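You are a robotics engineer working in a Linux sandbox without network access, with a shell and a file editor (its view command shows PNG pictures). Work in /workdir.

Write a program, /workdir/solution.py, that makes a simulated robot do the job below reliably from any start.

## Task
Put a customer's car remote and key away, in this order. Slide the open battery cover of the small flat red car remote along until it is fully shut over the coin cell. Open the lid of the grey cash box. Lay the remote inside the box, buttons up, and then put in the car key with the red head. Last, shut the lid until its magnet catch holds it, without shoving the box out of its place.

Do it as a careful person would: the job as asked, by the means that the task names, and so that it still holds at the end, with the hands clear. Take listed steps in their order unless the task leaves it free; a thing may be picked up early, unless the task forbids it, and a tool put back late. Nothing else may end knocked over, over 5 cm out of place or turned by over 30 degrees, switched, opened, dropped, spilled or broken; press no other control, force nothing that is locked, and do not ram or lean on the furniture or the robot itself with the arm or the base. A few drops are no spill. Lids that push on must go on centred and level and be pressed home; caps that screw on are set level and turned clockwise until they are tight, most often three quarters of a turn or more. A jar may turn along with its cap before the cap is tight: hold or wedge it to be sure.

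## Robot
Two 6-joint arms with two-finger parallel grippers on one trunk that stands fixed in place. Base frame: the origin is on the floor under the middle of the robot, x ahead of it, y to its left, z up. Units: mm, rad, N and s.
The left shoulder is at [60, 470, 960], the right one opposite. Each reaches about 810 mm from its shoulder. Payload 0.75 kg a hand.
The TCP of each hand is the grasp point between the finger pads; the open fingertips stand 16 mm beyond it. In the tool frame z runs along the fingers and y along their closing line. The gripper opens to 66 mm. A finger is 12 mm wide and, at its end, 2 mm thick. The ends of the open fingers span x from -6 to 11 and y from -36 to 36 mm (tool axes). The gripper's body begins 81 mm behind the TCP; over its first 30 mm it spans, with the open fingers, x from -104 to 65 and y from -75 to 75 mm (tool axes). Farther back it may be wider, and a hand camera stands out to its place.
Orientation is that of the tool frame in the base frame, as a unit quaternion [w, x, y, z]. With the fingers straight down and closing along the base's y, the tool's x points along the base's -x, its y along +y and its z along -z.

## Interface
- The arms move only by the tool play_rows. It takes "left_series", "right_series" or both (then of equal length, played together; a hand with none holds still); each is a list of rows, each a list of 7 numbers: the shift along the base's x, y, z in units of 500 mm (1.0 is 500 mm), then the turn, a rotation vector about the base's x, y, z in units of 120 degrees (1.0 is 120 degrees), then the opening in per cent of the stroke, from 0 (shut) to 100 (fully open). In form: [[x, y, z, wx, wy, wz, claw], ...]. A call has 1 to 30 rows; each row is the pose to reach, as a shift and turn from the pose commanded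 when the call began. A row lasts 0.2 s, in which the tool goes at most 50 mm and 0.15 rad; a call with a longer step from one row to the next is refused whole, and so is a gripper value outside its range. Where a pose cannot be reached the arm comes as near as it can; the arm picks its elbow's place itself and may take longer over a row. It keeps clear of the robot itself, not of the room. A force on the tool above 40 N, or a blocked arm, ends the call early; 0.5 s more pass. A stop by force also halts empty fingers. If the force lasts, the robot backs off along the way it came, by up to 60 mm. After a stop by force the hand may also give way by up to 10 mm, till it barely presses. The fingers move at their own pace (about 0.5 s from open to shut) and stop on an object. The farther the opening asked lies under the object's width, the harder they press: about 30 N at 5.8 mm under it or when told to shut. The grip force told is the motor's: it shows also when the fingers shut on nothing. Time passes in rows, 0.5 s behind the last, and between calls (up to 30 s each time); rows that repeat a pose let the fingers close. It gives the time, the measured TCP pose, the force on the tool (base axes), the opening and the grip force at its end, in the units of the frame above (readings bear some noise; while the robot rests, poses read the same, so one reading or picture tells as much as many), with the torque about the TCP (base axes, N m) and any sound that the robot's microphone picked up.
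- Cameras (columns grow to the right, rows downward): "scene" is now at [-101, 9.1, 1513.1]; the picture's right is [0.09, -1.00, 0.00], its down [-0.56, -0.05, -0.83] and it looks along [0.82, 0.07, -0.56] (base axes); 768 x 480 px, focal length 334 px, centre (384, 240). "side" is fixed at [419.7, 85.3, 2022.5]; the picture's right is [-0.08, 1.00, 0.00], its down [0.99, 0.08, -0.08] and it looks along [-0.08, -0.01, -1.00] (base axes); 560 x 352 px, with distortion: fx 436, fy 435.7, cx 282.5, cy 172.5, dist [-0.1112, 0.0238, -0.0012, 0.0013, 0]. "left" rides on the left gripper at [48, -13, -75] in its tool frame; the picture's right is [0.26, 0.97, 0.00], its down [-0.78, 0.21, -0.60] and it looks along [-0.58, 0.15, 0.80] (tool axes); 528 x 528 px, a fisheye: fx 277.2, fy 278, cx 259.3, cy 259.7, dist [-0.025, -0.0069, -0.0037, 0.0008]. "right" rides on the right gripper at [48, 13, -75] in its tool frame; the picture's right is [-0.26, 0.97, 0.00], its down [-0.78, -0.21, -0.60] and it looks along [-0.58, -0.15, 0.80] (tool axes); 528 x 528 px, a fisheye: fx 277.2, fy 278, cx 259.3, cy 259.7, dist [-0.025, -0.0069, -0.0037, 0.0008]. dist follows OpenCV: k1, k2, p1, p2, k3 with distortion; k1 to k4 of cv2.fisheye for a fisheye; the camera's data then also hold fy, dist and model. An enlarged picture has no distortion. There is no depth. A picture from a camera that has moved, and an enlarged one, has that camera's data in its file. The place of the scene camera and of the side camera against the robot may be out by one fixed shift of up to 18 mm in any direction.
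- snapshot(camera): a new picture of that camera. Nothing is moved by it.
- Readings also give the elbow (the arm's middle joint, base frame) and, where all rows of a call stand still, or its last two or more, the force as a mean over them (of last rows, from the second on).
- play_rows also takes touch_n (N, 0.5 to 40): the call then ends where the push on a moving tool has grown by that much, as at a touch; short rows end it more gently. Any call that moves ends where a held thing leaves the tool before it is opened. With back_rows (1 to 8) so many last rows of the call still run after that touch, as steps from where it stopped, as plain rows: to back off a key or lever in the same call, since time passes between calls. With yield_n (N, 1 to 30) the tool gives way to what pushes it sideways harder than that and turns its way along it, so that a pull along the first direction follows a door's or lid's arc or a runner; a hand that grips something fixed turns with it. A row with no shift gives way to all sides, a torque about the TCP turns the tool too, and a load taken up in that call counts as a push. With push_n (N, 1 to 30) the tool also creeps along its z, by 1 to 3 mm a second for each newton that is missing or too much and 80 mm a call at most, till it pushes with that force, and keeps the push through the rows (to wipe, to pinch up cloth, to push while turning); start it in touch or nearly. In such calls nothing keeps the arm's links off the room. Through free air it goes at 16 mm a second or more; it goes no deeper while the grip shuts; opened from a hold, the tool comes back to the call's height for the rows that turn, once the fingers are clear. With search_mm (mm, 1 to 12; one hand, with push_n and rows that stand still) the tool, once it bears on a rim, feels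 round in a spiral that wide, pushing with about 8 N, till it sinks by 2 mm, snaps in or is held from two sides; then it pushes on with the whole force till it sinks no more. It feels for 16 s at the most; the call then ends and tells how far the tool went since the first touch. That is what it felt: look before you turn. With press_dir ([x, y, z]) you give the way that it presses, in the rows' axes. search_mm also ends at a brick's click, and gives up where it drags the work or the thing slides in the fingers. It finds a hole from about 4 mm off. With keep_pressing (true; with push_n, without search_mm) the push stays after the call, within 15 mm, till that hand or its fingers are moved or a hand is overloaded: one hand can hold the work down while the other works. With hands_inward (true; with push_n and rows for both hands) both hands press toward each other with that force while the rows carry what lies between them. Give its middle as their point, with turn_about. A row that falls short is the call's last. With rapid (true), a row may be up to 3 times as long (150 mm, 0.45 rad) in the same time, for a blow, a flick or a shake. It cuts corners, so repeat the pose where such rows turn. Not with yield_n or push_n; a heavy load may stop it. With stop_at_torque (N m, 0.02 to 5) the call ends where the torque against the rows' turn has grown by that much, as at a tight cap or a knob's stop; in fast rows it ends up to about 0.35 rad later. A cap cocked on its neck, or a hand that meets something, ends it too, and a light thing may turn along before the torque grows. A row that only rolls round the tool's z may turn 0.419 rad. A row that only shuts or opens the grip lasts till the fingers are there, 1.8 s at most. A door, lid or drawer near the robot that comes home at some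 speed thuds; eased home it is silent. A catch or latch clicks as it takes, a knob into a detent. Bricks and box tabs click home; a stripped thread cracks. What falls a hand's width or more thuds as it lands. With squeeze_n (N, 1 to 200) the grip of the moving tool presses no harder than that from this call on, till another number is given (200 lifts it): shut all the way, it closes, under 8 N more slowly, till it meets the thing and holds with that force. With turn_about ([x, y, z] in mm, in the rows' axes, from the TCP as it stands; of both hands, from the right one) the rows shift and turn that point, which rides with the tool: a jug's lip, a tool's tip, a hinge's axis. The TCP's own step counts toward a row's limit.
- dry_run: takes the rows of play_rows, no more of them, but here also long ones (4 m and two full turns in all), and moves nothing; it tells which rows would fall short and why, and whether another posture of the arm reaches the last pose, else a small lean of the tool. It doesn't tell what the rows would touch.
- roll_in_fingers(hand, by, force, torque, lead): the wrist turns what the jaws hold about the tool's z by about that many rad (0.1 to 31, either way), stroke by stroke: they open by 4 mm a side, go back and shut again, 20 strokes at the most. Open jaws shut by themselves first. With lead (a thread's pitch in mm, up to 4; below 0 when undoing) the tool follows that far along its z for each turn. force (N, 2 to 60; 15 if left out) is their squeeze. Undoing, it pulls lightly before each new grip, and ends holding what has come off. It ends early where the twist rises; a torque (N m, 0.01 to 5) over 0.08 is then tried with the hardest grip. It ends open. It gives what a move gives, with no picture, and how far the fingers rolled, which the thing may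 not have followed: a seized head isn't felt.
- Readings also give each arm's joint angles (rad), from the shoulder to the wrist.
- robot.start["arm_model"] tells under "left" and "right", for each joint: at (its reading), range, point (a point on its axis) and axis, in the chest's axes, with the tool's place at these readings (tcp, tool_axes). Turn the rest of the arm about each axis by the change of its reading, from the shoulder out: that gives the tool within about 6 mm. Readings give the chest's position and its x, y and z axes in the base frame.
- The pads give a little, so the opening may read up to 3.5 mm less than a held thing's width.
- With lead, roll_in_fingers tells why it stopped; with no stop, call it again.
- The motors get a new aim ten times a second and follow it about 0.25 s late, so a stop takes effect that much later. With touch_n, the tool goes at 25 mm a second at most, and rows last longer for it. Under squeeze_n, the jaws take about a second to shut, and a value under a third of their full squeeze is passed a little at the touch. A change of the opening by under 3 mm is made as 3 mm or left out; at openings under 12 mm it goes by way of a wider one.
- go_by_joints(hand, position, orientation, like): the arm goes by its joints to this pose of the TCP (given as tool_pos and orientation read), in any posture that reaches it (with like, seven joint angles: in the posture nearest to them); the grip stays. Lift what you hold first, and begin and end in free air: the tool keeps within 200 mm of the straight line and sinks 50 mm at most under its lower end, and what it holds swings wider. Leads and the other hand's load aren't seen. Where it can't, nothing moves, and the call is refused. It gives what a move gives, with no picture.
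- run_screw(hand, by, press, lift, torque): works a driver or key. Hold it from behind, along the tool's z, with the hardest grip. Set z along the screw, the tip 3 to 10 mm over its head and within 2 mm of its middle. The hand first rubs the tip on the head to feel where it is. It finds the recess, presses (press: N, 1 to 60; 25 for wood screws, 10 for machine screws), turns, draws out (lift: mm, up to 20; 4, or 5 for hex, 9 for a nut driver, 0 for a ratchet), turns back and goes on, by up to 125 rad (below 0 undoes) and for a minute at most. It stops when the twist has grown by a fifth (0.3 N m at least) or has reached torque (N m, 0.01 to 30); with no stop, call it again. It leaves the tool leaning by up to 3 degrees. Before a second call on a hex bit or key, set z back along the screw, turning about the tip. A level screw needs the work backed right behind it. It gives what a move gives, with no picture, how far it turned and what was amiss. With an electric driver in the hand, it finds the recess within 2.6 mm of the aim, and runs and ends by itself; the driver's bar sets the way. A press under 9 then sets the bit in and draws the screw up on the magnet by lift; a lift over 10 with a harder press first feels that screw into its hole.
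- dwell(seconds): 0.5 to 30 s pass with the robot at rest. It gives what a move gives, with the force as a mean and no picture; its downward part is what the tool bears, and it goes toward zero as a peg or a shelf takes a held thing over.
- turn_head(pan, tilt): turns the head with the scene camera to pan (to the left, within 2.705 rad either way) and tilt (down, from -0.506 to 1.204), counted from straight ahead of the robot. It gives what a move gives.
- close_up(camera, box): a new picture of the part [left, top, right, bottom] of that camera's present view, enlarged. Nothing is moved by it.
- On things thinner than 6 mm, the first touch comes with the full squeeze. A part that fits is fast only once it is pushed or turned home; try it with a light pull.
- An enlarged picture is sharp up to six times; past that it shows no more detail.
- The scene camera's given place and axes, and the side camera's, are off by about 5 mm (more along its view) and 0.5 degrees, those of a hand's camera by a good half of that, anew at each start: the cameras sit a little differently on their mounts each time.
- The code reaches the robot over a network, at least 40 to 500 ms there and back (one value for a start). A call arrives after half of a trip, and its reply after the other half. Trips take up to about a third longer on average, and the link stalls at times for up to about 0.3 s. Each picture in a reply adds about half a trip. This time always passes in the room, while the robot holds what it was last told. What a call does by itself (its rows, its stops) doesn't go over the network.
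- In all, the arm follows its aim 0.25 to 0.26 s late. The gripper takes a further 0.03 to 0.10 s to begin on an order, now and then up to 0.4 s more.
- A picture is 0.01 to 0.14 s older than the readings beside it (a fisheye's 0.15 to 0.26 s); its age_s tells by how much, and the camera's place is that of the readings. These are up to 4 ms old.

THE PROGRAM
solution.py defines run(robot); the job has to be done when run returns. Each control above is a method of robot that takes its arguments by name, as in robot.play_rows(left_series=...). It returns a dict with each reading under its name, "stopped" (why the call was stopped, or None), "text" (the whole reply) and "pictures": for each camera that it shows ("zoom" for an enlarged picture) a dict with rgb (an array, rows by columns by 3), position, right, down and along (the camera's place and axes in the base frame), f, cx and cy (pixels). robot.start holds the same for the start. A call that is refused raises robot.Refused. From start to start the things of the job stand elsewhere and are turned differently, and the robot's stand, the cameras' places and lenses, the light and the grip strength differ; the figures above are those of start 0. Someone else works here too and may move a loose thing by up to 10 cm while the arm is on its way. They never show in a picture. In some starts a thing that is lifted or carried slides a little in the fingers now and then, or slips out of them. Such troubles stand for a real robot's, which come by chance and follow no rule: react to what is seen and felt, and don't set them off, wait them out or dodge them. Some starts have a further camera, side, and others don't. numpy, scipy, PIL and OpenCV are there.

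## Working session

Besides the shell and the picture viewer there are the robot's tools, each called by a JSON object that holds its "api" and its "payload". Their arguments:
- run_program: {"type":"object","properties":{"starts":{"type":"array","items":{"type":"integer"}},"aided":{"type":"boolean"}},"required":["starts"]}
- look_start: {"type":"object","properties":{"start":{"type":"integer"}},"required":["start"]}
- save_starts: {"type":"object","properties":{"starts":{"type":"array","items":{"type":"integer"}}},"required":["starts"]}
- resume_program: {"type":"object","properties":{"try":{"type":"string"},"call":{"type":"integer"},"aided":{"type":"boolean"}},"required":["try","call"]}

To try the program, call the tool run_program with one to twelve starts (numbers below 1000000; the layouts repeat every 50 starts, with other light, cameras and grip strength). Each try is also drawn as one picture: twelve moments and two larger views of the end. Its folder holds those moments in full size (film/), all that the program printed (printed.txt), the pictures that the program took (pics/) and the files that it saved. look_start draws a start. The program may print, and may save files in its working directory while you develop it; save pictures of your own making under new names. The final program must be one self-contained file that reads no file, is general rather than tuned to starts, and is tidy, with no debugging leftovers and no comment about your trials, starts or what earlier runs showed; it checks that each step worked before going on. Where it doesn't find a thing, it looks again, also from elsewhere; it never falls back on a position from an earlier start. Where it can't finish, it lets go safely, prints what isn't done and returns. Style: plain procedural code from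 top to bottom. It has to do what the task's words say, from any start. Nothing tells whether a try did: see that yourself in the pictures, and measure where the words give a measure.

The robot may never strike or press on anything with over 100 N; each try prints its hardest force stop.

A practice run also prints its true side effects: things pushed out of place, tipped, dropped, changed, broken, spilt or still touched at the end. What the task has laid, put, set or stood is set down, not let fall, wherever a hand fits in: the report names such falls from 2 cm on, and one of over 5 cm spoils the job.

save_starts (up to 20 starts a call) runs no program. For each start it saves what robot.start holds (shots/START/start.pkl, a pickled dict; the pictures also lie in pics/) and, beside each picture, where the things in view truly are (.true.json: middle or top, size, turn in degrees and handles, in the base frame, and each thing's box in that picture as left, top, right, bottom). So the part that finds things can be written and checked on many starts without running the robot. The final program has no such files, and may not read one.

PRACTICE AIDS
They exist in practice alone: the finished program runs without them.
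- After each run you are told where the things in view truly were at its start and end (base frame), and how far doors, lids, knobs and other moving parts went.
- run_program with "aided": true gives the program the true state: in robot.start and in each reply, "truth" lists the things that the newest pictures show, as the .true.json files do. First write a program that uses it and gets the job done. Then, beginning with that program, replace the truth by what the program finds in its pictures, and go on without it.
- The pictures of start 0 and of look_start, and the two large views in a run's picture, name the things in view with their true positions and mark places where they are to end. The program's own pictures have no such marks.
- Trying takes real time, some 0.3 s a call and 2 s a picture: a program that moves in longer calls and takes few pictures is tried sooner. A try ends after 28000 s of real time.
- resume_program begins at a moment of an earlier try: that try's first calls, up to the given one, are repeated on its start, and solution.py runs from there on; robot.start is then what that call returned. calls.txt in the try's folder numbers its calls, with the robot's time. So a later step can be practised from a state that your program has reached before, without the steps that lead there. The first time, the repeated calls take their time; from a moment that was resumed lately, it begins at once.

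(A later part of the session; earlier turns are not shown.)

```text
truly, at the start (base frame, mm): red car remote battery cover middle [386.0, -36.0, 894.0], slid to 24.0 (shut 0.0, open 24.0); cash box lid middle [496.0, 168.0, 956.0], turned to -0.0 degrees (shut 0.0, open 105.0); red car remote middle [385.0, -36.0, 886.0], turned 95.0 degrees; car key middle [464.0, 370.0, 883.0], turned 143.0 degrees; battery pack middle [520.0, -570.0, 906.0], turned -82.0 degrees; access card middle [497.0, -322.0, 883.0], turned -91.0 degrees; cash box middle [494.0, 168.0, 906.0], turned 88.0 degrees; battery pack middle [510.0, -680.0, 906.0], turned -95.0 degrees; red car remote unlock button middle [408.0, -25.0, 896.0], slid to -0.0 (shut 0.0, open 2.0); coin cell middle [363.0, -38.0, 890.0], turned 95.0 degrees; access card middle [563.0, -322.0, 883.0], turned -89.0 degrees; card tray middle [530.0, -270.0, 886.0], turned -90.0 degrees; red car remote lock button middle [410.0, -44.0, 896.0], slid to -0.0 (shut 0.0, open 2.0); access card middle [497.0, -218.0, 883.0], turned -91.0 degrees
truly, at the end (base frame, mm): red car remote battery cover middle [362.0, -37.0, 894.0], slid to 0.0 (shut 0.0, open 24.0); cash box lid middle [463.0, 187.0, 956.0], turned to -0.0 degrees (shut 0.0, open 105.0); red car remote middle [385.0, -36.0, 886.0], turned 93.0 degrees; car key middle [464.0, 370.0, 883.0], turned 143.0 degrees; blister pack middle [451.0, 479.0, 884.0], turned -88.0 degrees; blister pack middle [450.0, 569.0, 884.0], turned -87.0 degrees; blister pack middle [451.0, 659.0, 884.0], turned -91.0 degrees; battery pack middle [520.0, -570.0, 906.0], turned -82.0 degrees; access card middle [497.0, -322.0, 883.0], turned -91.0 degrees; battery pack middle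 [510.0, -680.0, 906.0], turned -95.0 degrees; access card middle [563.0, -322.0, 883.0], turned -89.0 degrees; card tray middle [530.0, -270.0, 886.0], turned -90.0 degrees; cash box middle [461.0, 186.0, 907.0], turned 103.0 degrees; access card middle [497.0, -218.0, 883.0], turned -91.0 degrees
truly, parts that move: red car remote battery cover slides from 0 (shut) to 24 (open) mm: 24 at the start, -0 to 24 on the way, 0 at the end; cash box lid turns from 0 (shut) to 105 (open) degrees: -0 at the start, -0 to 0.2 on the way, -0 at the end; red car remote unlock button slides from 0 (shut) to 2 (open) mm: -0 at the start, -0 to -0 on the way, -0 at the end; red car remote lock button slides from 0 (shut) to 2 (open) mm: -0 at the start, -0 to -0 on the way, -0 at the end; label printer print button slides from 0 (shut) to 2 (open) mm: -0 at the start, -0 to -0 on the way, -0 at the end; label printer lid turns from 0 (shut) to 100 (open) degrees: -0 at the start, -0 to -0 on the way, -0 at the end; electronics bench cards drawer slides from 0 (shut) to 330 (open) mm: 0 at the start, 0 to 0 on the way, 0 at the end
Not done: opening the box, laying the remote in the box, putting the key in the box, shutting the box, leaving the box in its place (eight attempts failed).
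34 cover 24.1 24.0; 46 cover 4.1 4.1; 56 STOP stopped in row 3 (right hand): the held thing left the tool; the commanded pose is now the; 56 HEARD thud; 62 cover 0.3 0.0; 65 == shut-bat True [494 168 88]; 110 move_box off [-8.3 -3. ] -1.6; 146 move_box off [1.1 1.2] 0.3; 201 hold_box r False 0 lid -0.0; 201 == open-box False [461 187 103]; 251 move_box off [-6.2 -6.6] -0.3; 286 move_box off [2.2 0. ] -0.2; 311 STOP stopped in row 6 (right hand): the force on the tool passed its limit at 40 N (the reading; 340 hold_box r False 0 lid -0.0; 340 == open-box False [462 187 103]; 388 move_box off [-3.8 -2.7] -0.8; 440 hold_box r False 0 lid -0.0; 440 == open-box False [457 182 102]; 488 move_box off [-2.5 -1.9] -0.3; 542 hold_box r False 0 lid -0.0; 542 == open-box False [458 182 102]; 588 move_box off [-3.5 -2.3] 0.2; 639 hold_box r False 0 lid -0.0; 639 == open-box False [456 183 102]; 688 move_box off [-4.8 -5.3] -0.3; 741 hold_box r False 0 lid -0.0; 741 == open-box False [455 182 103]; 788 move_box off [-0.7 -2.9] 0.8; 843 hold_box r False 0 lid -0.0; 843 == open-box False [459 183 104]; 892 move_box off [0.8 0.6] -0.1; 946 hold_box r False 0 lid -0.0; 946 == open-box False [461 186 103]

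start 100: the program ran to its end; ended at 433 s after 221 calls; force stops 0; side effects: none; picture: runs/063_start100/film.png
truly, at the start (base frame, mm): red car remote battery cover middle [390.0, -64.0, 894.0], slid to 24.0 (shut 0.0, open 24.0); cash box lid middle [503.0, 106.0, 956.0], turned to -0.0 degrees (shut 0.0, open 105.0); red car remote middle [389.0, -65.0, 886.0], turned 150.0 degrees; cash box top [503.0, 108.0, 884.0], turned 5.0 degrees; car key middle [543.0, 272.0, 883.0], turned 143.0 degrees; blister pack middle [501.0, 479.0, 884.0], turned -88.0 degrees; blister pack middle [500.0, 569.0, 884.0], turned -87.0 degrees; blister pack middle [501.0, 659.0, 884.0], turned -91.0 degrees; battery pack middle [570.0, -570.0, 906.0], turned -82.0 degrees; access card middle [547.0, -322.0, 883.0], turned -91.0 degrees; battery pack middle [560.0, -680.0, 906.0], turned -95.0 degrees; card tray middle [580.0, -270.0, 886.0], turned -90.0 degrees; access card middle [613.0, -322.0, 883.0], turned -89.0 degrees; access card middle [547.0, -218.0, 883.0], turned -91.0 degrees
truly, at the end (base frame, mm): cash box lid middle [505.0, 114.0, 956.0], turned to -0.0 degrees (shut 0.0, open 105.0); red car remote middle [540.0, 173.0, 890.0], turned -85.0 degrees; cash box top [504.0, 116.0, 884.0], turned 5.0 degrees; car key middle [440.0, 92.0, 887.0], turned 164.0 degrees; blister pack middle [501.0, 479.0, 884.0], turned -88.0 degrees; blister pack middle [500.0, 569.0, 884.0], turned -87.0 degrees; blister pack middle [501.0, 659.0, 884.0], turned -91.0 degrees; battery pack middle [570.0, -570.0, 906.0], turned -82.0 degrees; access card middle [547.0, -322.0, 883.0], turned -91.0 degrees; battery pack middle [560.0, -680.0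, 906.0], turned -95.0 degrees
truly, parts that move: red car remote battery cover slides from 0 (shut) to 24 (open) mm: 24 at the start, -0 to 24 on the way, 0 at the end; cash box lid turns from 0 (shut) to 105 (open) degrees: -0 at the start, -0 to 105 on the way, -0 at the end; red car remote unlock button slides from 0 (shut) to 2 (open) mm: -0 at the start, -0 to -0 on the way, -0 at the end; red car remote lock button slides from 0 (shut) to 2 (open) mm: -0 at the start, -0 to -0 on the way, -0 at the end; label printer print button slides from 0 (shut) to 2 (open) mm: -0 at the start, -0 to -0 on the way, -0 at the end; electronics bench cards drawer slides from 0 (shut) to 330 (open) mm: 0 at the start, 0 to 0 on the way, 0 at the end; label printer lid turns from 0 (shut) to 100 (open) degrees: -0 at the start, -0 to -0 on the way, -0 at the end; heat sealer arm turns from 0 (shut) to 28 (open) degrees: -0 at the start, -0 to -0 on the way, -0 at the end
32 cover 24.2 24.0; 42 cover 4.2 4.1; 53 HEARD thud; 59 cover -0.3 0.0; 61 == shut-bat True [503 108 5]; 103 carry remote r c3 True; 140 carry key l c1 True; 165 hold_box l True 0 lid -0.0; 181 break_catch r True 1 lid 19.6; 192 ajar 22 lid 22.0; 226 == open-box True [513 118 6]; 263 carry remote l c3 True; 263 == layi-rem True [514 116 6]; 287 sight#39 key NONE q0.43 lid0 d [0. 0. 0.] tilt [0. 0. 0.] tip [18.2 -4.  88.6]; 287 carry key l c127 False; 344 carry key l c3 True; 344 == putt-key True [524 88 14]; 377 HEARD click; 395 == shut-box True [526 82 17]; 433 move_box off [2.5 8.6] -0.1; 433 == leav-box True [504 116 5]

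start 101: the program ran to its end; ended at 345 s after 167 calls; force stops 0; side effects: none; picture: runs/063_start101/film.png
truly, at the start (base frame, mm): red car remote battery cover middle [336.0, -190.0, 894.0], slid to 24.0 (shut 0.0, open 24.0); cash box lid middle [438.0, -19.0, 956.0], turned to -0.0 degrees (shut 0.0, open 105.0); red car remote middle [335.0, -191.0, 886.0], turned 139.0 degrees; car key middle [311.0, 208.0, 883.0], turned -104.0 degrees; blister pack middle [450.0, 470.0, 884.0], turned -87.0 degrees; red car remote unlock button middle [343.0, -166.0, 896.0], slid to -0.0 (shut 0.0, open 2.0); blister pack middle [451.0, 379.0, 884.0], turned -88.0 degrees; red car remote lock button middle [358.0, -179.0, 896.0], slid to -0.0 (shut 0.0, open 2.0); blister pack middle [450.0, 560.0, 884.0], turned -90.0 degrees; coin cell middle [321.0, -208.0, 890.0], turned 139.0 degrees; cash box middle [438.0, -17.0, 906.0], turned -10.0 degrees; access card middle [497.0, -318.0, 883.0], turned -91.0 degrees; card tray middle [530.0, -370.0, 886.0], turned -90.0 degrees; access card middle [563.0, -318.0, 883.0], turned -90.0 degrees; access card middle [497.0, -422.0, 883.0], turned -91.0 degrees
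truly, at the end (base frame, mm): red car remote battery cover middle [408.0, 11.0, 898.0], slid to 0.0 (shut 0.0, open 24.0); cash box lid middle [441.0, -21.0, 956.0], turned to -0.0 degrees (shut 0.0, open 105.0); red car remote middle [404.0, -11.0, 890.0], turned -8.0 degrees; cash box top [441.0, -19.0, 884.0], turned -9.0 degrees; car key middle [494.0, -22.0, 887.0], turned -8.0 degrees; blister pack middle [450.0, 470.0, 884.0], turned -87.0 degrees; blister pack middle [450.0, 560.0, 884.0], turned -90.0 degrees; blister pack middle [451.0, 379.0, 884.0], turned -88.0 degrees; access card middle [497.0, -422.0, 883.0], turned -91.0 degrees; access card middle [497.0, -318.0, 883.0], turned -91.0 degrees; card tray middle [530.0, -370.0, 886.0], turned -90.0 degrees; access card middle [563.0, -422.0, 883.0], turned -89.0 degrees; battery pack middle [520.0, -670.0, 906.0], turned -82.0 degrees; access card middle [563.0, -318.0, 883.0], turned -90.0 degrees
truly, parts that move: red car remote battery cover slides from 0 (shut) to 24 (open) mm: 24 at the start, -0 to 24 on the way, 0 at the end; cash box lid turns from 0 (shut) to 105 (open) degrees: -0 at the start, -0 to 105 on the way, -0 at the end; red car remote unlock button slides from 0 (shut) to 2 (open) mm: -0 at the start, -0 to -0 on the way, -0 at the end; red car remote lock button slides from 0 (shut) to 2 (open) mm: -0 at the start, -0 to -0 on the way, -0 at the end; label printer print button slides from 0 (shut) to 2 (open) mm: -0 at the start, -0 to -0 on the way, -0 at the end; electronics bench cards drawer slides from 0 (shut) to 330 (open) mm: 0 at the start, 0 to 0 on the way, 0 at the end; label printer lid turns from 0 (shut) to 100 (open) degrees: -0 at the start, -0 to -0 on the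 way, -0 at the end; heat sealer arm turns from 0 (shut) to 28 (open) degrees: -0 at the start, -0 to -0 on the way, -0 at the end
38 cover 24.3 24.0; 50 cover 4.1 3.9; 62 HEARD thud; 68 cover 0.5 0.0; 70 == shut-bat True [438 -17 -10]; 105 hold_box l True 0 lid -0.0; 124 break_catch r True 1 lid 16.8; 135 ajar 18 lid 18.5; 172 == open-box True [449 -3 -9]; 214 carry remote r c1 True; 214 == layi-rem True [447 -4 -9]; 264 carry key l c3 True; 264 == putt-key True [447 -3 -9]; 301 HEARD click; 316 == shut-box True [428 -22 -3]; 344 move_box off [ 2.4 -1.9] 1.2; 344 == leav-box True [441 -19 -9]

start 102: the program ran to its end; ended at 389 s after 188 calls; force stops 0; side effects: none; picture: runs/063_start102/film.png
truly, at the start (base frame, mm): red car remote battery cover middle [361.0, -207.0, 894.0], slid to 24.0 (shut 0.0, open 24.0); cash box lid middle [420.0, -5.0, 956.0], turned to -0.0 degrees (shut 0.0, open 105.0); red car remote middle [362.0, -206.0, 886.0], turned -51.0 degrees; car key middle [369.0, 221.0, 883.0], turned 24.0 degrees; blister pack middle [450.0, 470.0, 884.0], turned -87.0 degrees; blister pack middle [450.0, 560.0, 884.0], turned -90.0 degrees; blister pack middle [451.0, 379.0, 884.0], turned -88.0 degrees; red car remote lock button middle [337.0, -213.0, 896.0], slid to -0.0 (shut 0.0, open 2.0); red car remote unlock button middle [349.0, -228.0, 896.0], slid to -0.0 (shut 0.0, open 2.0); coin cell middle [379.0, -192.0, 890.0], turned -51.0 degrees; cash box middle [421.0, -7.0, 906.0], turned -144.0 degrees; access card middle [497.0, -318.0, 883.0], turned -91.0 degrees; card tray middle [530.0, -370.0, 886.0], turned -90.0 degrees; access card middle [563.0, -318.0, 883.0], turned -90.0 degrees
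truly, at the end (base frame, mm): red car remote battery cover middle [388.0, -6.0, 898.0], slid to 0.0 (shut 0.0, open 24.0); cash box lid middle [421.0, -6.0, 956.0], turned to -0.0 degrees (shut 0.0, open 105.0); red car remote middle [385.0, -29.0, 890.0], turned -8.0 degrees; cash box top [422.0, -8.0, 884.0], turned -147.0 degrees; car key middle [453.0, 24.0, 887.0], turned 113.0 degrees; blister pack middle [450.0, 470.0, 884.0], turned -87.0 degrees; blister pack middle [450.0, 560.0, 884.0], turned -90.0 degrees; blister pack middle [451.0, 379.0, 884.0], turned -88.0 degrees; access card middle [497.0, -422.0, 883.0], turned -91.0 degrees; access card middle [497.0, -318.0, 883.0], turned -91.0 degrees; card tray middle [530.0, -370.0, 886.0], turned -90.0 degrees; access card middle [563.0, -422.0, 883.0], turned -89.0 degrees; battery pack middle [520.0, -670.0, 906.0], turned -82.0 degrees; access card middle [563.0, -318.0, 883.0], turned -90.0 degrees
truly, parts that move: red car remote battery cover slides from 0 (shut) to 24 (open) mm: 24 at the start, -0 to 24 on the way, 0 at the end; cash box lid turns from 0 (shut) to 105 (open) degrees: -0 at the start, -0 to 105 on the way, -0 at the end; red car remote lock button slides from 0 (shut) to 2 (open) mm: -0 at the start, -0 to -0 on the way, -0 at the end; red car remote unlock button slides from 0 (shut) to 2 (open) mm: -0 at the start, -0 to -0 on the way, -0 at the end; electronics bench cards drawer slides from 0 (shut) to 330 (open) mm: 0 at the start, 0 to 0 on the way, 0 at the end; label printer print button slides from 0 (shut) to 2 (open) mm: -0 at the start, -0 to -0 on the way, -0 at the end; label printer lid turns from 0 (shut) to 100 (open) degrees: -0 at the start, -0 to -0 on the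 way, -0 at the end; heat sealer arm turns from 0 (shut) to 28 (open) degrees: -0 at the start, -0 to -0 on the way, -0 at the end
38 cover 23.6 24.0; 49 cover 3.5 4.0; 69 HEARD thud; 75 cover -0.3 0.0; 77 == shut-bat True [421 -7 -144]; 117 carry remote r c1 True; 148 hold_box r True 0 lid -0.0; 166 break_catch l True 1 lid 21.7; 178 ajar 23 lid 23.6; 216 == open-box True [429 -11 -146]; 258 carry remote r c1 True; 258 == layi-rem True [432 -10 -147]; 299 carry key l c1 True; 299 == putt-key True [434 -10 -147]; 333 HEARD click; 351 == shut-box True [430 -5 -149]; 389 move_box off [ 1.4 -1.4] -2.8; 389 == leav-box True [422 -8 -147]

start 103: the program ran to its end; ended at 333 s after 165 calls; force stops 0; side effects: none; picture: runs/063_start103/film.png
truly, at the start (base frame, mm): red car remote battery cover middle [382.0, -100.0, 894.0], slid to 24.0 (shut 0.0, open 24.0); cash box lid middle [443.0, 84.0, 956.0], turned to -0.0 degrees (shut 0.0, open 105.0); red car remote middle [380.0, -100.0, 886.0], turned 90.0 degrees; car key middle [398.0, 298.0, 883.0], turned -87.0 degrees; blister pack middle [451.0, 479.0, 884.0], turned -88.0 degrees; blister pack middle [450.0, 569.0, 884.0], turned -87.0 degrees; battery pack middle [520.0, -570.0, 906.0], turned -82.0 degrees; blister pack middle [451.0, 659.0, 884.0], turned -91.0 degrees; access card middle [497.0, -322.0, 883.0], turned -91.0 degrees; battery pack middle [510.0, -680.0, 906.0], turned -95.0 degrees; access card middle [563.0, -322.0, 883.0], turned -89.0 degrees; card tray middle [530.0, -270.0, 886.0], turned -90.0 degrees; access card middle [497.0, -218.0, 883.0], turned -91.0 degrees
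truly, at the end (base frame, mm): red car remote battery cover middle [453.0, 43.0, 898.0], slid to 0.0 (shut 0.0, open 24.0); cash box lid middle [452.0, 84.0, 956.0], turned to -0.0 degrees (shut 0.0, open 105.0); red car remote middle [472.0, 55.0, 890.0], turned 122.0 degrees; cash box top [454.0, 85.0, 884.0], turned -58.0 degrees; car key middle [429.0, 130.0, 887.0], turned 3.0 degrees; blister pack middle [451.0, 479.0, 884.0], turned -88.0 degrees; blister pack middle [450.0, 569.0, 884.0], turned -87.0 degrees; battery pack middle [520.0, -570.0, 906.0], turned -82.0 degrees; blister pack middle [451.0, 659.0, 884.0], turned -91.0 degrees; access card middle [497.0, -322.0, 883.0], turned -91.0 degrees; battery pack middle [510.0, -680.0, 906.0], turned -95.0 degrees; access card middle [563.0, -322.0, 883.0], turned -89.0 degrees; card tray middle [530.0, -270.0, 886.0], turned -90.0 degrees; access card middle [497.0, -218.0, 883.0], turned -91.0 degrees
truly, parts that move: red car remote battery cover slides from 0 (shut) to 24 (open) mm: 24 at the start, -0 to 24 on the way, 0 at the end; cash box lid turns from 0 (shut) to 105 (open) degrees: -0 at the start, -0 to 105 on the way, -0 at the end; red car remote unlock button slides from 0 (shut) to 2 (open) mm: -0 at the start, -0 to -0 on the way, -0 at the end; red car remote lock button slides from 0 (shut) to 2 (open) mm: -0 at the start, -0 to -0 on the way, -0 at the end; electronics bench cards drawer slides from 0 (shut) to 330 (open) mm: 0 at the start, 0 to 0 on the way, 0 at the end; label printer print button slides from 0 (shut) to 2 (open) mm: -0 at the start, -0 to -0 on the way, -0 at the end; label printer lid turns from 0 (shut) to 100 (open) degrees: -0 at the start, -0 to -0 on the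 way, -0 at the end; heat sealer arm turns from 0 (shut) to 28 (open) degrees: -0 at the start, -0 to -0 on the way, -0 at the end
30 cover 24.2 24.0; 41 cover 4.4 4.0; 55 HEARD thud; 61 cover 0.4 0.0; 63 == shut-bat True [445 85 -61]; 89 hold_box l True 0 lid -0.0; 120 HEARD click; 132 break_catch r True 3 lid 16.4; 145 ajar 18 lid 19.0; 188 == open-box True [462 87 -61]; 231 carry remote r c2 True; 231 == layi-rem True [461 89 -61]; 284 carry key l c0 True; 284 == putt-key True [461 89 -61]; 320 HEARD click; 332 == shut-box True [454 85 -58]; 332 == leav-box True [454 85 -58]

start 104: the program ran to its end; ended at 417 s after 214 calls; force stops 0; side effects: none; picture: runs/063_start104/film.png
truly, at the start (base frame, mm): red car remote battery cover middle [399.0, -168.0, 894.0], slid to 24.0 (shut 0.0, open 24.0); cash box lid middle [412.0, 14.0, 956.0], turned to -0.0 degrees (shut 0.0, open 105.0); red car remote middle [398.0, -169.0, 886.0], turned 153.0 degrees; cash box top [413.0, 16.0, 884.0], turned -20.0 degrees; car key middle [501.0, 225.0, 883.0], turned 71.0 degrees; blister pack middle [450.0, 469.0, 884.0], turned -87.0 degrees; blister pack middle [451.0, 559.0, 884.0], turned -91.0 degrees; blister pack middle [451.0, 379.0, 884.0], turned -88.0 degrees; access card middle [497.0, -422.0, 883.0], turned -91.0 degrees; access card middle [497.0, -318.0, 883.0], turned -91.0 degrees; card tray middle [530.0, -370.0, 886.0], turned -90.0 degrees; access card middle [563.0, -422.0, 883.0], turned -89.0 degrees; battery pack middle [520.0, -670.0, 906.0], turned -82.0 degrees; coin cell middle [388.0, -189.0, 890.0], turned 153.0 degrees; access card middle [563.0, -318.0, 883.0], turned -90.0 degrees; red car remote lock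 button middle [418.0, -152.0, 896.0], slid to -0.0 (shut 0.0, open 2.0)
truly, at the end (base frame, mm): red car remote battery cover middle [456.0, -12.0, 898.0], slid to 0.0 (shut 0.0, open 24.0); cash box lid middle [471.0, 144.0, 1014.0], turned to 105.0 degrees (shut 0.0, open 105.0); red car remote middle [463.0, 9.0, 890.0], turned 160.0 degrees; cash box top [425.0, 22.0, 884.0], turned -20.0 degrees; car key middle [501.0, 225.0, 883.0], turned 71.0 degrees; blister pack middle [450.0, 469.0, 884.0], turned -87.0 degrees; blister pack middle [451.0, 559.0, 884.0], turned -91.0 degrees; blister pack middle [451.0, 379.0, 884.0], turned -88.0 degrees; access card middle [497.0, -422.0, 883.0], turned -91.0 degrees; access card middle [497.0, -318.0, 883.0], turned -91.0 degrees; card tray middle [530.0, -370.0, 886.0], turned -90.0 degrees; access card middle [563.0, -422.0, 883.0], turned -89.0 degrees; battery pack middle [520.0, -670.0, 906.0], turned -82.0 degrees; access card middle [563.0, -318.0, 883.0], turned -90.0 degrees
truly, parts that move: red car remote battery cover slides from 0 (shut) to 24 (open) mm: 24 at the start, -0 to 24 on the way, 0 at the end; cash box lid turns from 0 (shut) to 105 (open) degrees: -0 at the start, -0 to 105 on the way, 105 at the end; red car remote lock button slides from 0 (shut) to 2 (open) mm: -0 at the start, -0 to -0 on the way, -0 at the end; red car remote unlock button slides from 0 (shut) to 2 (open) mm: -0 at the start, -0 to -0 on the way, -0 at the end; electronics bench cards drawer slides from 0 (shut) to 330 (open) mm: 0 at the start, 0 to 0 on the way, 0 at the end; label printer print button slides from 0 (shut) to 2 (open) mm: -0 at the start, -0 to -0 on the way, -0 at the end; label printer lid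 turns from 0 (shut) to 100 (open) degrees: -0 at the start, -0 to -0 on the way, -0 at the end
Not done: putting the key in the box, shutting the box, leaving the box in its place (the key can't be seen).
33 cover 24.4 24.0; 43 cover 4.2 4.0; 53 HEARD thud; 59 cover 0.5 0.0; 61 == shut-bat True [413 16 -20]; 95 hold_box l True 0 lid -0.0; 113 break_catch r True 1 lid 20.0; 125 ajar 22 lid 22.0; 160 == open-box True [425 22 -20]; 199 carry remote r c1 True; 199 == layi-rem True [425 22 -20]; 215 sight#31 key NONE q0.35 lid0 d [0. 0. 0.] tilt [0. 0. 0.] tip [-2.7 -0.8 97.1]; 215 carry key l c9 False; 251 sight#33 key NONE q0.26 lid0 d [0. 0. 0.] tilt [0. 0. 0.] tip [15.   1.2 81.7]; 251 carry key r c108 False; 285 sight#35 key NONE q0.38 lid0 d [0. 0. 0.] tilt [0. 0. 0.] tip [-14.3   3.2  84.1]; 285 carry key r c108 False; 321 sight#38 key NONE q0.49 lid0 d [16.6 -3.6  1.2] tilt [-1.4 -1.1  0. ] tip [-4.1  0.6 33.2]; 321 carry key r c108 False; 355 sight#40 key NONE q0.28 lid0 d [0. 0. 0.] tilt [0. 0. 0.] tip [-16.3  -2.6  84.3]; 355 carry key r c108 False; 389 sight#42 key NONE q0.12 lid0 d [0. 0. 0.] tilt [0. 0. 0.] tip [-14.    1.2  84.9]; 389 carry key r c109 False; 389 == putt-key False [425 22 -20]
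```

```bash
cd /workdir; awk '/== shut-bat/{p=1} p' runs/063_start99/log.txt | cut -c1-170 | awk '/ plan /{n++} n>=1' | head -36; echo; awk '/== open-box/{p=1} p' runs/063_start104/log.txt | grep -v " move \| stay " | cut -c1-150 | head -40
```

```text
  146 plan 10.3 right hold [-129.3  -40.7   -2.5] [ 4.8 -5.6 -6.7] tab -25.0 [-8.8  3.2 -3.4] way [ -1.  -1. 140.] [-30.   5.   0.   0.]
  160  travel r e [ 5.   2.1 10.3] q [0.82, 0.88, 0.67, 0.09, 0.76, 2.18]
  160 sight#21 box ok q1.00 lid0 d [ 2.3  1.3 -1. ] tilt [ 1.1 -0.   0. ] tip [-128.4  -45.3  143.8]
  162  move r at [-142.5  -38.1   89. ] w0.0 g25 F[ 17 -23   0] e [-1.2  2.6 -3.6]
  164  move r at [-141.2  -38.1   73.5] w0.0 g24 F[ 1 -3  6] e [-1.9  2.6  4. ]
  164 sight#22 box ok q0.99 lid0 d [ 3.8  1.8 -1. ] tilt [ 0.2 -0.   0. ] tip [-141.3  -37.1   73.5]
  167  move r at [-128.2  -38.7   60.9] w0.0 g25 F[-18  20  -2] e [ 0.1  2.  -3.6]
  170  move r at [-125.8  -41.8   49.9] w0.0 g24 F[-6  1  8] e [-0.5 -1.1  7.3]
  172  move r at [-120.8  -21.9    2.2] w0.0 g25 F[-10   8   7] e [  3.   19.9 -47.7]
  173  move r at [-134.8  -19.4    9.2] w0.0 g25 F[ 18 -22  -4] e [ 0.   2.6 -3. ]
  175  move r at [-139.6  -39.    64.7] w0.0 g24 F[-1  0 -8] e [-0.3  1.8 -4.8]
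  175 sight#23 box ok q0.99 lid0 d [3.2 5.8 0. ] tilt [ 0.  -0.3  0. ] tip [-144.   -37.6   63.7]
  179  move r at [-127.5  -38.9   61.6] w0.0 g25 F[-16  20   0] e [-1.3  1.8 -2.9]
  180  move r at [-126.4  -41.7   63.9] w0.0 g24 F[-18  22  -3] e [-1.4 -1.  -0.6]
  183  move r at [-123.4  -43.2   48.8] w0.0 g24 F[ 0 -5  9] e [-1.4 -2.4  6.2]
  185  move r at [-118.3  -23.9    1. ] w0.0 g25 F[-11  11   8] e [  3.1  19.3 -47.7]
  187  move r at [-132.4  -23.4    9.2] w0.0 g25 F[ 16 -22  -4] e [-0.1  0.4 -1.8]
  189  move r at [-139.4  -39.7   66.5] w0.0 g25 F[ 2 -2 -6] e [-0.1  1.  -3. ]
  189 sight#24 box ok q1.00 lid0 d [ 0.5 11.2  1.3] tilt [0.2 0.  0. ] tip [-145.8  -39.3   65.2]
  192  move r at [-126.3  -41.4   64.3] w0.0 g25 F[-18  24  -2] e [-2.  -0.7 -0.3]
  194  move r at [-125.1  -43.7   65.7] w0.0 g25 F[-12  10   2] e [-2.9 -2.9  1.1]
  197  move r at [-121.1  -43.4   47.4] w0.0 g25 F[-6  4  4] e [-1.8 -2.7  4.9]
  199  move r at [-116.6  -25.4   -0.3] w0.0 g25 F[ 3 -6 11] e [  2.4  18.  -47.8]
  201  move r at [-133.1  -24.8    7.8] w0.0 g24 F[ 17 -23  -4] e [-2.4  0.6 -1.9]
  201 hold_box r False 0 lid -0.0
  201 == open-box False [461 187 103]
  203  stay r at [-133.4  -23.3    5.8] w14.0 g0 F[ 11 -15   0]
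  206  move r at [-137.   -17.4   82. ] w14.0 g0 F[ 0  1 -9] e [ 1.   1.1 -1.2]
  211  travel r e [-5.7  2.  13.5] q [0.0, -0.14, 1.39, 0.0, 1.89, 0.0]
  211 survey#26 @110 {'b': [458, 187, 103], 'r': [386, -37, 93], 'k': [470, 352, 143]} lid 0 | lid -0.0 piv [377.0, 168.0, 934.0] cov 0.0 rem [385.0, -36.0, 886.0] key [4
  226  travel l e [-0.5  0.6 -5.2] q [-0.48, 0.44, 1.05, -0.3, 1.39, 0.87]
  226 sight#27 box ok q1.00 lid0 d [-1.3  3.5  0.7] tilt [ 0.4 -1.7  0. ] tip [  6.9   0.7 172. ]
  228  move l at [ -0.6   1.4 118.5] w30.8 g0 F[-1 -2  7] e [-1.4  1.4  0.6]
  228 sight#28 box ok q1.00 lid0 d [-0.3  3.7  0.5] tilt [ 0.2 -1.9  0. ] tip [ -0.7   2.4 118.7]
  232  move l at [-6.1  0.1 91.5] w30.8 g0 F[ 0 -1  4] e [-1.5  0.1 -1.4]
  234  move l at [-5.9  0.2 83.3] w30.4 g0 F[-1 -6 18] e [-1.3  0.2  4.4]

  160 == open-box True [425 22 -20]
  160 survey#25 @91 {'b': [425, 32, -21], 'r': [397, -159, 150]} lid 105 | lid 105.0 piv [455.0, 103.0, 935.0] cov 0.0 rem [397.0, -167.0, 886.0] key 
  171  travel r e [ -2.4   1.  -10.6] q [0.64, 0.19, 1.71, 0.29, 0.78, 2.57]
  171 sight#26 remote ok q0.99 lid0 d [ 2.6 -7.6  3.1] tilt [-0.  -1.1  0. ] tip [ 9.1  9.  84.8]
  173 sight#27 remote ok q0.99 lid0 d [ 2.  -9.8  2.5] tilt [-0.2 -1.9  0. ] tip [ 0.5  2.2 35.2]
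  180  grip 30.0 r at [-2.8 -2.4  5.1] w39.2 g27 F[-2 -2  1]
  188  travel r e [-0.8  1.8 -4.6] q [0.81, 0.8, 0.85, 0.23, 1.02, 2.68]
  188 sight#28 box ok q0.75 lid105 d [ -0.4 -12.5   3.2] tilt [ 1.4 -2.2  0. ] tip [34.5 -0.9 77.7]
  199 sight#29 remote ok q0.99 lid0 d [0. 0. 0.] tilt [-0.4 -1.4  0. ] tip [ 0.4 11.6 73.8]
  199 carry remote r c1 True
  199 == layi-rem True [425 22 -20]
  205  travel r e [-1.9  2.9  4.4] q [0.0, -0.14, 1.39, 0.0, 1.89, 0.0]
  205 survey#30 @114 {'b': [426, 32, -21], 'k': [432, 48, 75]} lid 105 | lid 105.0 piv [455.0, 103.0, 934.0] cov 0.0 rem [463.0, 9.0, 890.0] key [501.
  215  travel l e [ 0.1 -2.9  0.5] q [-0.82, 1.02, 0.31, -0.11, 1.74, 0.99]
  215 sight#31 key NONE q0.35 lid0 d [0. 0. 0.] tilt [0. 0. 0.] tip [-2.7 -0.8 97.1]
  215 carry key l c9 False
  226  travel l e [-1.8  1.6  3.5] q [0.0, -0.14, 1.39, 0.0, 1.89, 0.0]
  232  travel l e [ 5.4 -2.3 -6. ] q [-0.79, 0.36, 0.76, 0.21, 1.81, -0.72]
  236  travel l e [-3.3 -1.7  1.1] q [0.0, -0.14, 1.39, 0.0, 1.89, 0.0]
  240  travel r e [ 0.7  3.6 -1.8] q [0.8, 0.34, 0.79, -0.21, 1.8, 0.73]
  244  travel r e [-3.8 -0.1  6.1] q [0.0, -0.14, 1.39, 0.0, 1.89, 0.0]
  244 survey#32 @131 {'b': [425, 32, -21], 'k': [449, 55, -105]} lid 105 | lid 105.0 piv [455.0, 103.0, 934.0] cov 0.0 rem [463.0, 9.0, 890.0] key [50
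  251  travel r e [  1.   -0.6 -16.8] q [0.85, 0.93, 0.55, 0.24, 1.19, -0.49]
  251 sight#33 key NONE q0.26 lid0 d [0. 0. 0.] tilt [0. 0. 0.] tip [15.   1.2 81.7]
  251 carry key r c108 False
  260  travel r e [-4.6 -0.5  7.9] q [0.0, -0.14, 1.39, 0.0, 1.89, 0.0]
  266  travel l e [ 2.8 -3.7 -5.6] q [-0.79, 0.36, 0.76, 0.21, 1.81, -0.72]
  270  travel l e [-4.4 -0.5  4. ] q [0.0, -0.14, 1.39, 0.0, 1.89, 0.0]
  274  travel r e [ 4.2  5.2 -8.4] q [0.8, 0.34, 0.79, -0.21, 1.8, 0.73]
  279  travel r e [-4.4 -0.9  2.4] q [0.0, -0.14, 1.39, 0.0, 1.89, 0.0]
  279 survey#34 @147 {'b': [425, 32, -21], 'k': [448, 54, 74]} lid 105 | lid 105.0 piv [455.0, 103.0, 934.0] cov 0.0 rem [463.0, 9.0, 890.0] key [501.
  285  travel r e [ -3.    1.2 -14.4] q [0.85, 0.92, 0.56, 0.23, 1.19, -0.48]
  285 sight#35 key NONE q0.38 lid0 d [0. 0. 0.] tilt [0. 0. 0.] tip [-14.3   3.2  84.1]
  285 carry key r c108 False
  294  travel r e [-1.5 -0.6  5.6] q [0.0, -0.14, 1.39, 0.0, 1.89, 0.0]
  300  travel l e [ 3.1 -2.4 -4.7] q [-0.79, 0.36, 0.76, 0.21, 1.81, -0.72]
  304  travel l e [-3.9 -0.9  2.1] q [0.0, -0.14, 1.39, 0.0, 1.89, 0.0]
  308  travel r e [ 2.3  4.1 -4.8] q [0.8, 0.34, 0.79, -0.21, 1.8, 0.73]
  312  travel r e [-4.2  0.4  3.6] q [0.0, -0.14, 1.39, 0.0, 1.89, 0.0]
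  312 survey#36 @163 {'b': [425, 32, -21], 'k': [449, 54, 75]} lid 105 | lid 105.0 piv [455.0, 103.0, 934.0] cov 0.0 rem [463.0, 9.0, 890.0] key [501.
```

```bash
cd /workdir; cat src/c_see.py
```

```text
# ---------------------------------------------------------------- pictures

def project(picture, points):
    d = np.asarray(points, float) - picture["position"]
    x, y, z = d @ picture["right"], d @ picture["down"], d @ picture["along"]
    if picture.get("model") == "fisheye":
        r = np.hypot(x, y) + 1e-9
        angle = np.minimum(np.arctan2(r, z), 1.4)
        scale = angle * np.polyval([*picture["dist"][::-1], 1], angle ** 2) / r
    else:
        scale = 1 / np.maximum(z, 1)
    return np.stack([picture["cx"] + picture["f"] * x * scale,
                     picture["cy"] + picture.get("fy", picture["f"]) * y * scale], -1)


def sample(picture, image, points, outside=0.0):
    """Values of an image, which is laid out like the picture, where these points show."""
    u = project(picture, points) - 0.5
    return map_coordinates(image, [u[..., 1], u[..., 0]], order=1, cval=outside)


def blot(picture, corners):
    """Marks the part of a picture that a convex body hides."""
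    points = (corners[:, None] + np.linspace(0, 1, 4)[:, None, None, None] * (corners - corners[:, None])).reshape(-1, 3)
    points = points[(points - picture["position"]) @ picture["along"] > 5]
    if len(points):
        cv2.fillConvexPoly(picture["clear"], cv2.convexHull(project(picture, points).astype(np.int32)), 0)


def prepared(picture, camera):
    """Adds to a picture the colour measures that the searches use, and where the arms leave it clear."""
    picture = dict(picture, position=picture["position"] + (camera == "scene") * S.head_shift)
    r, g, b = gaussian_filter(picture["rgb"].astype(np.float32), (0.8, 0.8, 0)).transpose(2, 0, 1) + 8
    picture["red"] = r - (g + b) / 2
    picture["is_red"] = np.clip(((r - g - np.abs(g - b)) / r - 0.1) / 0.2, 0, 1)
    picture["light"] = np.log((r + g + b) / 3)
    picture["warm"] = gaussian_filter(np.log(r / (0.7 * g + 0.3 * b)), 0.6)
    picture["clear"] = np.ones(r.shape, np.float32)
    if picture.get("model") == "fisheye":
        rows, columns = np.indices(r.shape)
        picture["clear"][(np.hypot(columns - picture["cx"], rows - picture["cy"]) > 280) | (rows > 460)] = 0
    for hand in HANDS:
        tip, axes = read_pose(hand)
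        if hand == camera:
            for side, (x0, x1, y1, z1, x2, x3, y2, z2) in itertools.product((1, -1), (
                    (-6, 6, 3, 1, -18, 13, 19, -32), (-18, 13, 19, -32, -31, 31, 30, -70))):
                corners = vec(*itertools.product((x0, x1), (-1, y1), (z1,)), *itertools.product((x2, x3), (-1, y2), (z2,)))
                blot(picture, tip + ((corners + EY * read_width(hand) / 2) * [1, side, 1]) @ axes.T)
            continue
        middles, radii, _ = arm_balls(hand, read_joints(hand), read_width(hand))
        for middle, radius in zip(middles, radii + 16):
            if (middle - picture["position"]) @ picture["along"] > radius:
                size = 1.15 * radius * picture["f"] / norm(middle - picture["position"])
                cv2.circle(picture["clear"], tuple(int(v) for v in project(picture, middle)), int(size), 0, -1)
    return picture


def snapshot(camera):
    return prepared(S.robot.snapshot(camera=camera)["pictures"][camera], camera)


def enlarged(picture, camera, place, size):
    """A close-up of what lies within size mm of a place in the camera's present picture."""
    middle = project(picture, place)
    half = max(20, size * picture["f"] / norm(place - picture["position"]))
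    limit = np.array(picture["rgb"].shape[1::-1])
    low = np.clip(middle - half, 0, limit - 40)
    box = [int(v) for v in (*low, *np.clip(middle + half, low + 40, limit))]
    return prepared(S.robot.close_up(camera=camera, box=box)["pictures"]["zoom"], camera)


def find_fingertips(hand):
    """Where the fingertips lie in tool axes, as the hand's own camera shows them."""
    picture = S.robot.start["pictures"][hand]
    tcp, axes = read_pose(hand)
    image = gaussian_filter(picture["rgb"].astype(np.float32).mean(2), 0.7)
    corners = vec((-13.76, 2.38, -25), (-5, 0, 0), (5, 0, 0), (5, 1.66, 0), (7.64, 9.37, -15)) + EY * read_width(hand) / 2
    points, tangents = np.concatenate([line(a, b, 1.2) for a, b in zip(corners, corners[1:])], 1)
    side = np.repeat([1, -1], len(points))[:, None]
    points, tangents = np.vstack([points, points * [1, -1, 1]]), np.vstack([tangents, tangents * [1, -1, 1]])

    def shown(offset):
        return project(picture, tcp + (points + offset) @ axes.T)

    offset = vec(3, 0, 17.5)
    for reach in (30, 30, 20, 12, 6, 4, 3):
        u = shown(offset)
        normals = unit((shown(offset + 0.1 * tangents) - u)[:, ::-1] * [1, -1]) * side
        steps = np.arange(-reach, reach + 1.0)
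        at = u[:, None] + steps[:, None] * normals[:, None] - 0.5
        slope = np.gradient(map_coordinates(image, [at[..., 1], at[..., 0]], order=1), axis=1)
        index, strength = peaks(slope, 1.0)
        edges = u + (index - reach)[:, None] * normals
        offset = least_squares(lambda d: np.sum((shown(d) - edges) * normals, 1) * (strength > 6), offset,
                               loss="cauchy", f_scale=reach / 5).x
    return offset if norm(offset - vec(0, 0, 16)) < 12 else vec(0, 0, 16)


# ---------------------------------------------------------------- the shapes of the things

def ring(half_x, half_y, radius, z, x=0.0, y=0.0, n=5):
    """Points round a level rectangle with rounded corners."""
    a = np.linspace(0, np.pi / 2, n)
    quarter = np.column_stack([half_x - radius + radius * np.cos(a), half_y - radius + radius * np.sin(a), np.zeros(n)])
    return np.vstack([quarter * [i, j, 1] for i in (1, -1) for j in (1, -1)]) + [x, y, z]


def line(a, b, step):
    n = max(2, int(norm(b - a) / step))
    return a + (b - a) * (np.arange(n)[:, None] + 0.5) / n, np.tile(unit(b - a), (n, 1))


def bodies(name, lid):
    """A thing as convex bodies, each with 1 if it has the thing's colour and -1 if it stands out from it."""
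    if name == "key":
        return [(np.vstack([ring(18.5 - inset, 13 - inset, 7 - inset, z) for inset, z in ((2, 0), (0, 2), (0, 5), (2, 7))]), 1)]
    if name == "remote":
        case = np.vstack([ring(20, 40, 2, 1.6, n=2), ring(20, 40, 2, 11.4, n=2), ring(18, 38, 0, 0, n=2), ring(18, 38, 0, 13, n=2)])
        return [(case, 1)] + [(np.vstack([ring(r, r, r, z, x, -24, 9) for r, z in ((7.5, 13), (7.5, 17.2), (6.7, 18))]), -1)
                              for x in (9.5, -9.5)]
    tub, top = (np.vstack([ring(BOX_X - inset, BOX_Y - inset, 10, z) for inset, z in levels])
                for levels in (((7.5, 0), (0, 53)), ((0, 54), (2, 75), (8, 78.5), (20, LID_TOP))))
    return [(tub, 1), (on_lid(top, lid), 1)] if lid else [(np.vstack([tub, top]), 1)]


def flattened(eye, body, points):
    """Points on a picture plane that faces the body."""
    w = unit(body.mean(0) - eye)
    u = unit(np.cross(w, vec(0.3, 0.9, 0.1)))
    d = points - eye
    return (1000 * np.column_stack([d @ u, d @ np.cross(w, u)]) / np.maximum(d @ w, 1)[:, None]).astype(np.float32)


def outline(eye, body, step):
    """Points on the outline of a convex body as seen from eye, with tangents and outward normals."""
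    a = body[cv2.convexHull(flattened(eye, body, body), returnPoints=False)[:, 0]]
    sides = np.roll(a, -1, 0) - a
    lengths = norm(np.cross(sides, unit(body.mean(0) - eye))) + 1e-9
    ends = np.r_[0, np.cumsum(lengths)]
    along = np.arange(step / 2, ends[-1], step)
    k = np.searchsorted(ends, along) - 1
    points, tangents = a[k] + sides[k] * ((along - ends[k]) / lengths[k])[:, None], unit(sides[k])
    normals = unit(np.cross(tangents, points - eye))
    return points, tangents, normals * np.sign(np.sum(normals * (points - body.mean(0)), 1))[:, None]


def beside(eye, body, points, margin):
    """Which of the points show outside a convex body's outline."""
    hull = cv2.convexHull(flattened(eye, body, body))
    limit = -1000 * margin / norm(body.mean(0) - eye)
    return np.array([cv2.pointPolygonTest(hull, (float(x), float(y)), True) < limit for x, y in flattened(eye, body, points)], bool)


def facing_lock(eye):
    return norm(eye - LOCK) < 260 and unit(eye - LOCK)[1] < -0.3


def edges_of(name, eye, lid):
    """Edges to be seen from eye: points, tangents, normals, the measure that shows them, how, and if they are the lid's.

    With 1 the measure falls along the normal, with -1 it rises, with 2 it does either, and 0 is a dark line.
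    """
    parts = bodies(name, lid)
    if name != "box":
        return [(*outline(eye, body, 1.5), "red", sign, False) for body, sign in parts]
    found = []
    for number, (body, _) in enumerate(parts):
        edge = np.array(outline(eye, body, 4))
        if lid:
            edge = edge[:, beside(eye, parts[1 - number][0], edge[0], 3)]
        found.append((*edge, "warm", 1, number == 1))
    if lid:
        found.append((*found[1][:3], "light", 2, True))
    elif facing_lock(eye):
        out = about(1, np.arange(-30, 211, 10) * DEG)[..., 0]
        found += [(LOCK + LOCK_RADIUS * out, np.cross(EY, out), out, measure, 2, False) for measure in ("light", "warm")]
    for out, along, depth, half in ((EX, EY, BOX_X, 72), (-EX, EY, BOX_X, 72), (EY, EX, BOX_Y, 112), (-EY, EX, BOX_Y, 112)):
        for inset, z, lifts in ((0.3, RIM, False), (2, 75, True)) if not lid else ((0.3, RIM, False), (0.3, RIM + 1, True)):
            middle, swung = out * (depth - inset) + z * UP, about(0, -lid * lifts)
            points, tangents = line(middle - half * along, middle + half * along, 3 / max(norm(np.cross(along, unit(eye - middle))), 0.2))
            apart = (HINGE[1] - points[:, 1]) * lid > 8
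            points, tangents = on_lid(points, lid * lifts), tangents @ swung.T
            view = unit(eye - points)
            normals, facing = unit(np.cross(view, np.cross(swung[:, 2], view))), view @ swung @ out > 0.3
            if not lid:
                seen, kind = facing & ((view[:, 2] > 0.15) if lifts else (np.abs(points[:, 0]) > 40)), -lifts
            elif lid < 45 * DEG:
                seen, kind = facing & apart, -1 if lifts else 1
            else:
                seen, kind = (facing if lifts else beside(eye, parts[1][0], points, 3)) & apart, 2
            found.append((points[seen], tangents[seen], normals[seen], "light", kind, lifts))
    return found


# ---------------------------------------------------------------- finding the things

def peaks(profiles, weight):
    """Place and height of the highest peak in each row."""
    j = np.argmax((profiles * weight)[:, 1:-1], 1) + 1
    a, b, c = (profiles[np.arange(len(j)), j + k] for k in (-1, 0, 1))
    return j + np.clip(0.5 * (a - c) / np.minimum(a - 2 * b + c, -1e-9), -1, 1), b


def match_edge(picture, place, axes, edge, reach):
    """Looks for an edge within reach mm of where it should show. Gives the points that were found,
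    their pixels, their normals scaled to mm, which are the lid's, and how many points were in view."""
    points, tangents, normals, measure, kind, lifts = edge
    world = points @ axes.T + place
    u = project(picture, world)
    across = unit((project(picture, world + 0.1 * tangents @ axes.T) - u)[:, ::-1] * [1, -1])
    scale = 10 * np.sum(across * (project(picture, world + 0.1 * normals @ axes.T) - u), 1)
    across, scale = across * np.sign(scale)[:, None], np.abs(scale) + 1e-6
    span = (np.clip(reach * scale, 1, 60) + 2)[:, None]
    steps = np.arange(-int(span.max()), int(span.max()) + 1.0)
    at = (u[:, None] + steps[:, None] * across[:, None] - 0.5).transpose(2, 0, 1)[::-1]
    values = map_coordinates(picture[measure], at, order=1, mode="nearest")
    clear = map_coordinates(picture["clear"], at, order=0) > 0
    slope = np.gradient(values, axis=1)
    response = {1: -slope, -1: slope, 2: np.abs(slope), 0: gaussian_filter1d(values, 1.2, 1, order=2, mode="nearest")}[kind]
    index, strength = peaks(response * clear, np.exp(-0.5 * (steps / span) ** 2) * (np.abs(steps) < span))
    seen = clear[:, len(steps) // 2]
    faint = {"red": 1.0, "warm": 0.009, "light": 0.035 if kind else 0.013}[measure] * 280 / picture["f"]
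    good = seen & (strength > max(faint, 0.3 * np.percentile(strength[seen], 80))) if seen.any() else seen
    pixels = u + (index + steps[0])[:, None] * across
    return points[good], pixels[good], (across / np.minimum(scale, 3)[:, None])[good], np.full(good.sum(), lifts), seen.sum()


def fit(picture, name, place, axes, reaches, spread, pivot, lid=0.0):
    """Fits a thing's edges to a picture. Spread tells how far it may shift and turn about the pivot.

    Gives its pose, the share of its edges in view that were found in place, and the angle of a lid that is ajar.
    """
    def posed(change):
        rotation = turn(change[3:6])
        return pivot + rotation @ (place - pivot) + change[:3], rotation @ axes

    def misses(change):
        p, a = posed(change)
        return np.sum((project(picture, on_lid(points, (lid + change[6] - angle) * lifts) @ a.T + p) - pixels) * normals, 1)

    change, spread = np.zeros(7), np.r_[spread, 0.06 if 0 < lid < LID_STOP else 1e-6]
    for reach in reaches:
        (p, a), angle = posed(change), lid and max(lid + change[6], 2 * DEG)
        found = [match_edge(picture, p, a, edge, reach)
                 for edge in edges_of(name, (picture["position"] - p) @ a, angle) if len(edge[0])]
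        points, pixels, normals, lifts = (np.concatenate([part[i] for part in found]) for i in range(4))
        for _ in range(4):
            miss = misses(change)
            slope = np.column_stack([(misses(change + 1e-4 * d) - miss) / 1e-4 for d in np.eye(7)])
            weight = 1 / (reach ** 2 / 4 + 4 * miss ** 2)
            change -= np.linalg.solve(slope.T @ (slope * weight[:, None]) + np.diag(spread ** -2),
                                      slope.T @ (weight * miss) + change / spread ** 2)
    quality = np.sum(np.abs(misses(change)) < 0.7 * reaches[-1]) / max(40, sum(part[4] for part in found))
    return (*posed(change), quality, lid + change[6])


def search(picture, name, middle, half, lid=0.0, yaws=np.arange(0, 360, 10) * DEG):
    """The upright pose within half (x, y) of middle in which a thing's colour best fills its outline, and a score."""
    cell, level, border, size = (4.0, 45.0, 4, 65) if name == "box" else (1.5, HEIGHT[name], 4, 42)
    counts = (np.asarray(half) / cell).astype(int) + size
    grid = np.stack(np.meshgrid(np.arange(-counts[0], counts[0] + 1), np.arange(-counts[1], counts[1] + 1), [0]), -1)
    points = middle + cell * grid[:, :, 0] + level * UP
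    clear = sample(picture, picture["clear"], points)
    if name == "box":
        warm = sample(picture, picture["warm"], points)
        warm -= np.percentile(warm[clear > 0.5], 25) if np.any(clear > 0.5) else 0
        colour = np.clip(np.minimum(warm - 0.06, 0.55 - warm) / 0.1, 0, 1)
    else:
        colour = sample(picture, picture["is_red"], points)
        if name == "key" and "remote" in S.things:
            place, axes = S.things["remote"]
            rays = points - picture["position"]
            for z in (0, HEIGHT["remote"]):
                hits = points + rays * (place[2] + z - points[..., 2:]) / rays[..., 2:]
                clear[np.all(np.abs((hits - place) @ axes)[..., :2] < (30, 50), -1)] = 0

    def share(mask):
        filled, seen = (cv2.matchTemplate(image.astype(np.float32), mask, cv2.TM_CCORR) for image in (colour * clear, clear))
        return (filled + 0.04 * mask.sum()) / (seen + 0.1 * mask.sum() + 1e-6)

    eye, best = picture["position"] - middle, (-np.inf, None, None)
    for yaw in yaws:
        masks = {sign: np.zeros((2 * size + 1, 2 * size + 1), np.float32) for sign in (1, -1)}
        for body, sign in bodies(name, lid):
            rays = body @ about(2, yaw).T - eye
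            flat = eye[:2] + rays[:, :2] * (level - eye[2]) / np.minimum(rays[:, 2:], -20)
            cv2.fillConvexPoly(masks[sign], cv2.convexHull(np.round(flat / cell + size).astype(np.int32)), 1)
        around = cv2.dilate(masks[1], np.ones((3, 3)), iterations=border) - masks[1]
        within = masks[1] if name == "box" else masks[1] - cv2.erode(masks[1], np.ones((3, 3)), iterations=border)
        score = share(within * (1 - masks[-1])) - share(around)
        if masks[-1].any():
            score = score * (1 - 0.25 * share(masks[-1]))
        row, column = np.unravel_index(np.argmax(score), score.shape)
        if score[row, column] > best[0]:
            best = (score[row, column], points[row + size, column + size] - level * UP, about(2, yaw))
    return best[1], best[2], best[0]


def shades(picture, place, axes, points):
    world = place + points @ axes.T
    return np.stack([sample(picture, picture["light"], world), 3 * sample(picture, picture["warm"], world)], -1)


def stands_out(picture, place, axes, points, reference):
    """How much these points of a thing differ in shade from the reference points."""
    if sample(picture, picture["clear"], place + np.vstack([points, reference]) @ axes.T).mean() < 0.9:
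        return 0.0
    plain = np.median(shades(picture, place, axes, reference), 0)
    return np.mean(norm(shades(picture, place, axes, points) - plain)) - np.mean(norm(shades(picture, place, axes, reference) - plain))


def frontness(picture, place, axes):
    """Above 0 if the shut box's -y wall bears the tab and the lock, below 0 if it bears the hinges."""
    eye = (picture["position"] - place) @ axes

    def feature(spans, plain, heights):
        best = 0.0
        for y, z in heights:
            points, reference = (vec(*[(side * x, y, z) for a, b in xs for x in range(a, b, 2) for side in (1, -1)])
                                 for xs in (spans, plain))
            if eye[1] < -BOX_Y - 0.15 * eye[2] or beside(eye, bodies("box", 0)[0][0], points, 0.5).all():
                best = max(best, stands_out(picture, place, axes, points, reference))
        return best

    wall = ((39, 47), (95, 109))
    tab = feature(((0, 30),), wall, ((-88, 57), (-90, 60), (-87, 63)))
    lock = feature(((0, 8),), ((18, 34),), ((-84, 28), (-84, 33), (-84, 38)))
    return max(tab, lock) - feature(((55, 85),), wall, ((-87, 52), (-88, 55), (-86, 57)))


def lock_offset(picture, place, axes):
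    """How far along the front wall the round lock shows from where it should. None if it isn't seen."""
    x, z = combinations(np.arange(-45, 46), np.arange(-6, 7))
    out = about(1, np.arange(0, 360, 15) * DEG)[..., 0]
    inner, outer = (LOCK + np.column_stack([x, 0 * x, z])[:, None] + (LOCK_RADIUS + more) * out for more in (-2, 2))
    clear = np.minimum(*(sample(picture, picture["clear"], place + ring @ axes.T) for ring in (inner, outer))) > 0.9
    contrast = np.minimum(norm(shades(picture, place, axes, inner) - shades(picture, place, axes, outer)), 0.2)
    score = np.sum(contrast * clear, 1) / (clear.sum(1) + 3)
    return x[np.argmax(score)] if score.max() > 0.135 else None


def bladeness(picture, place, axes):
    """How plainly a blade runs from the key's head along its x."""
    blade, left, right = (line(vec(24, y, 3.5), vec(54, y, 3.5), 1)[0] for y in (0, 10, -10))
    return min(stands_out(picture, place, axes, blade, side) for side in (left, right))
```

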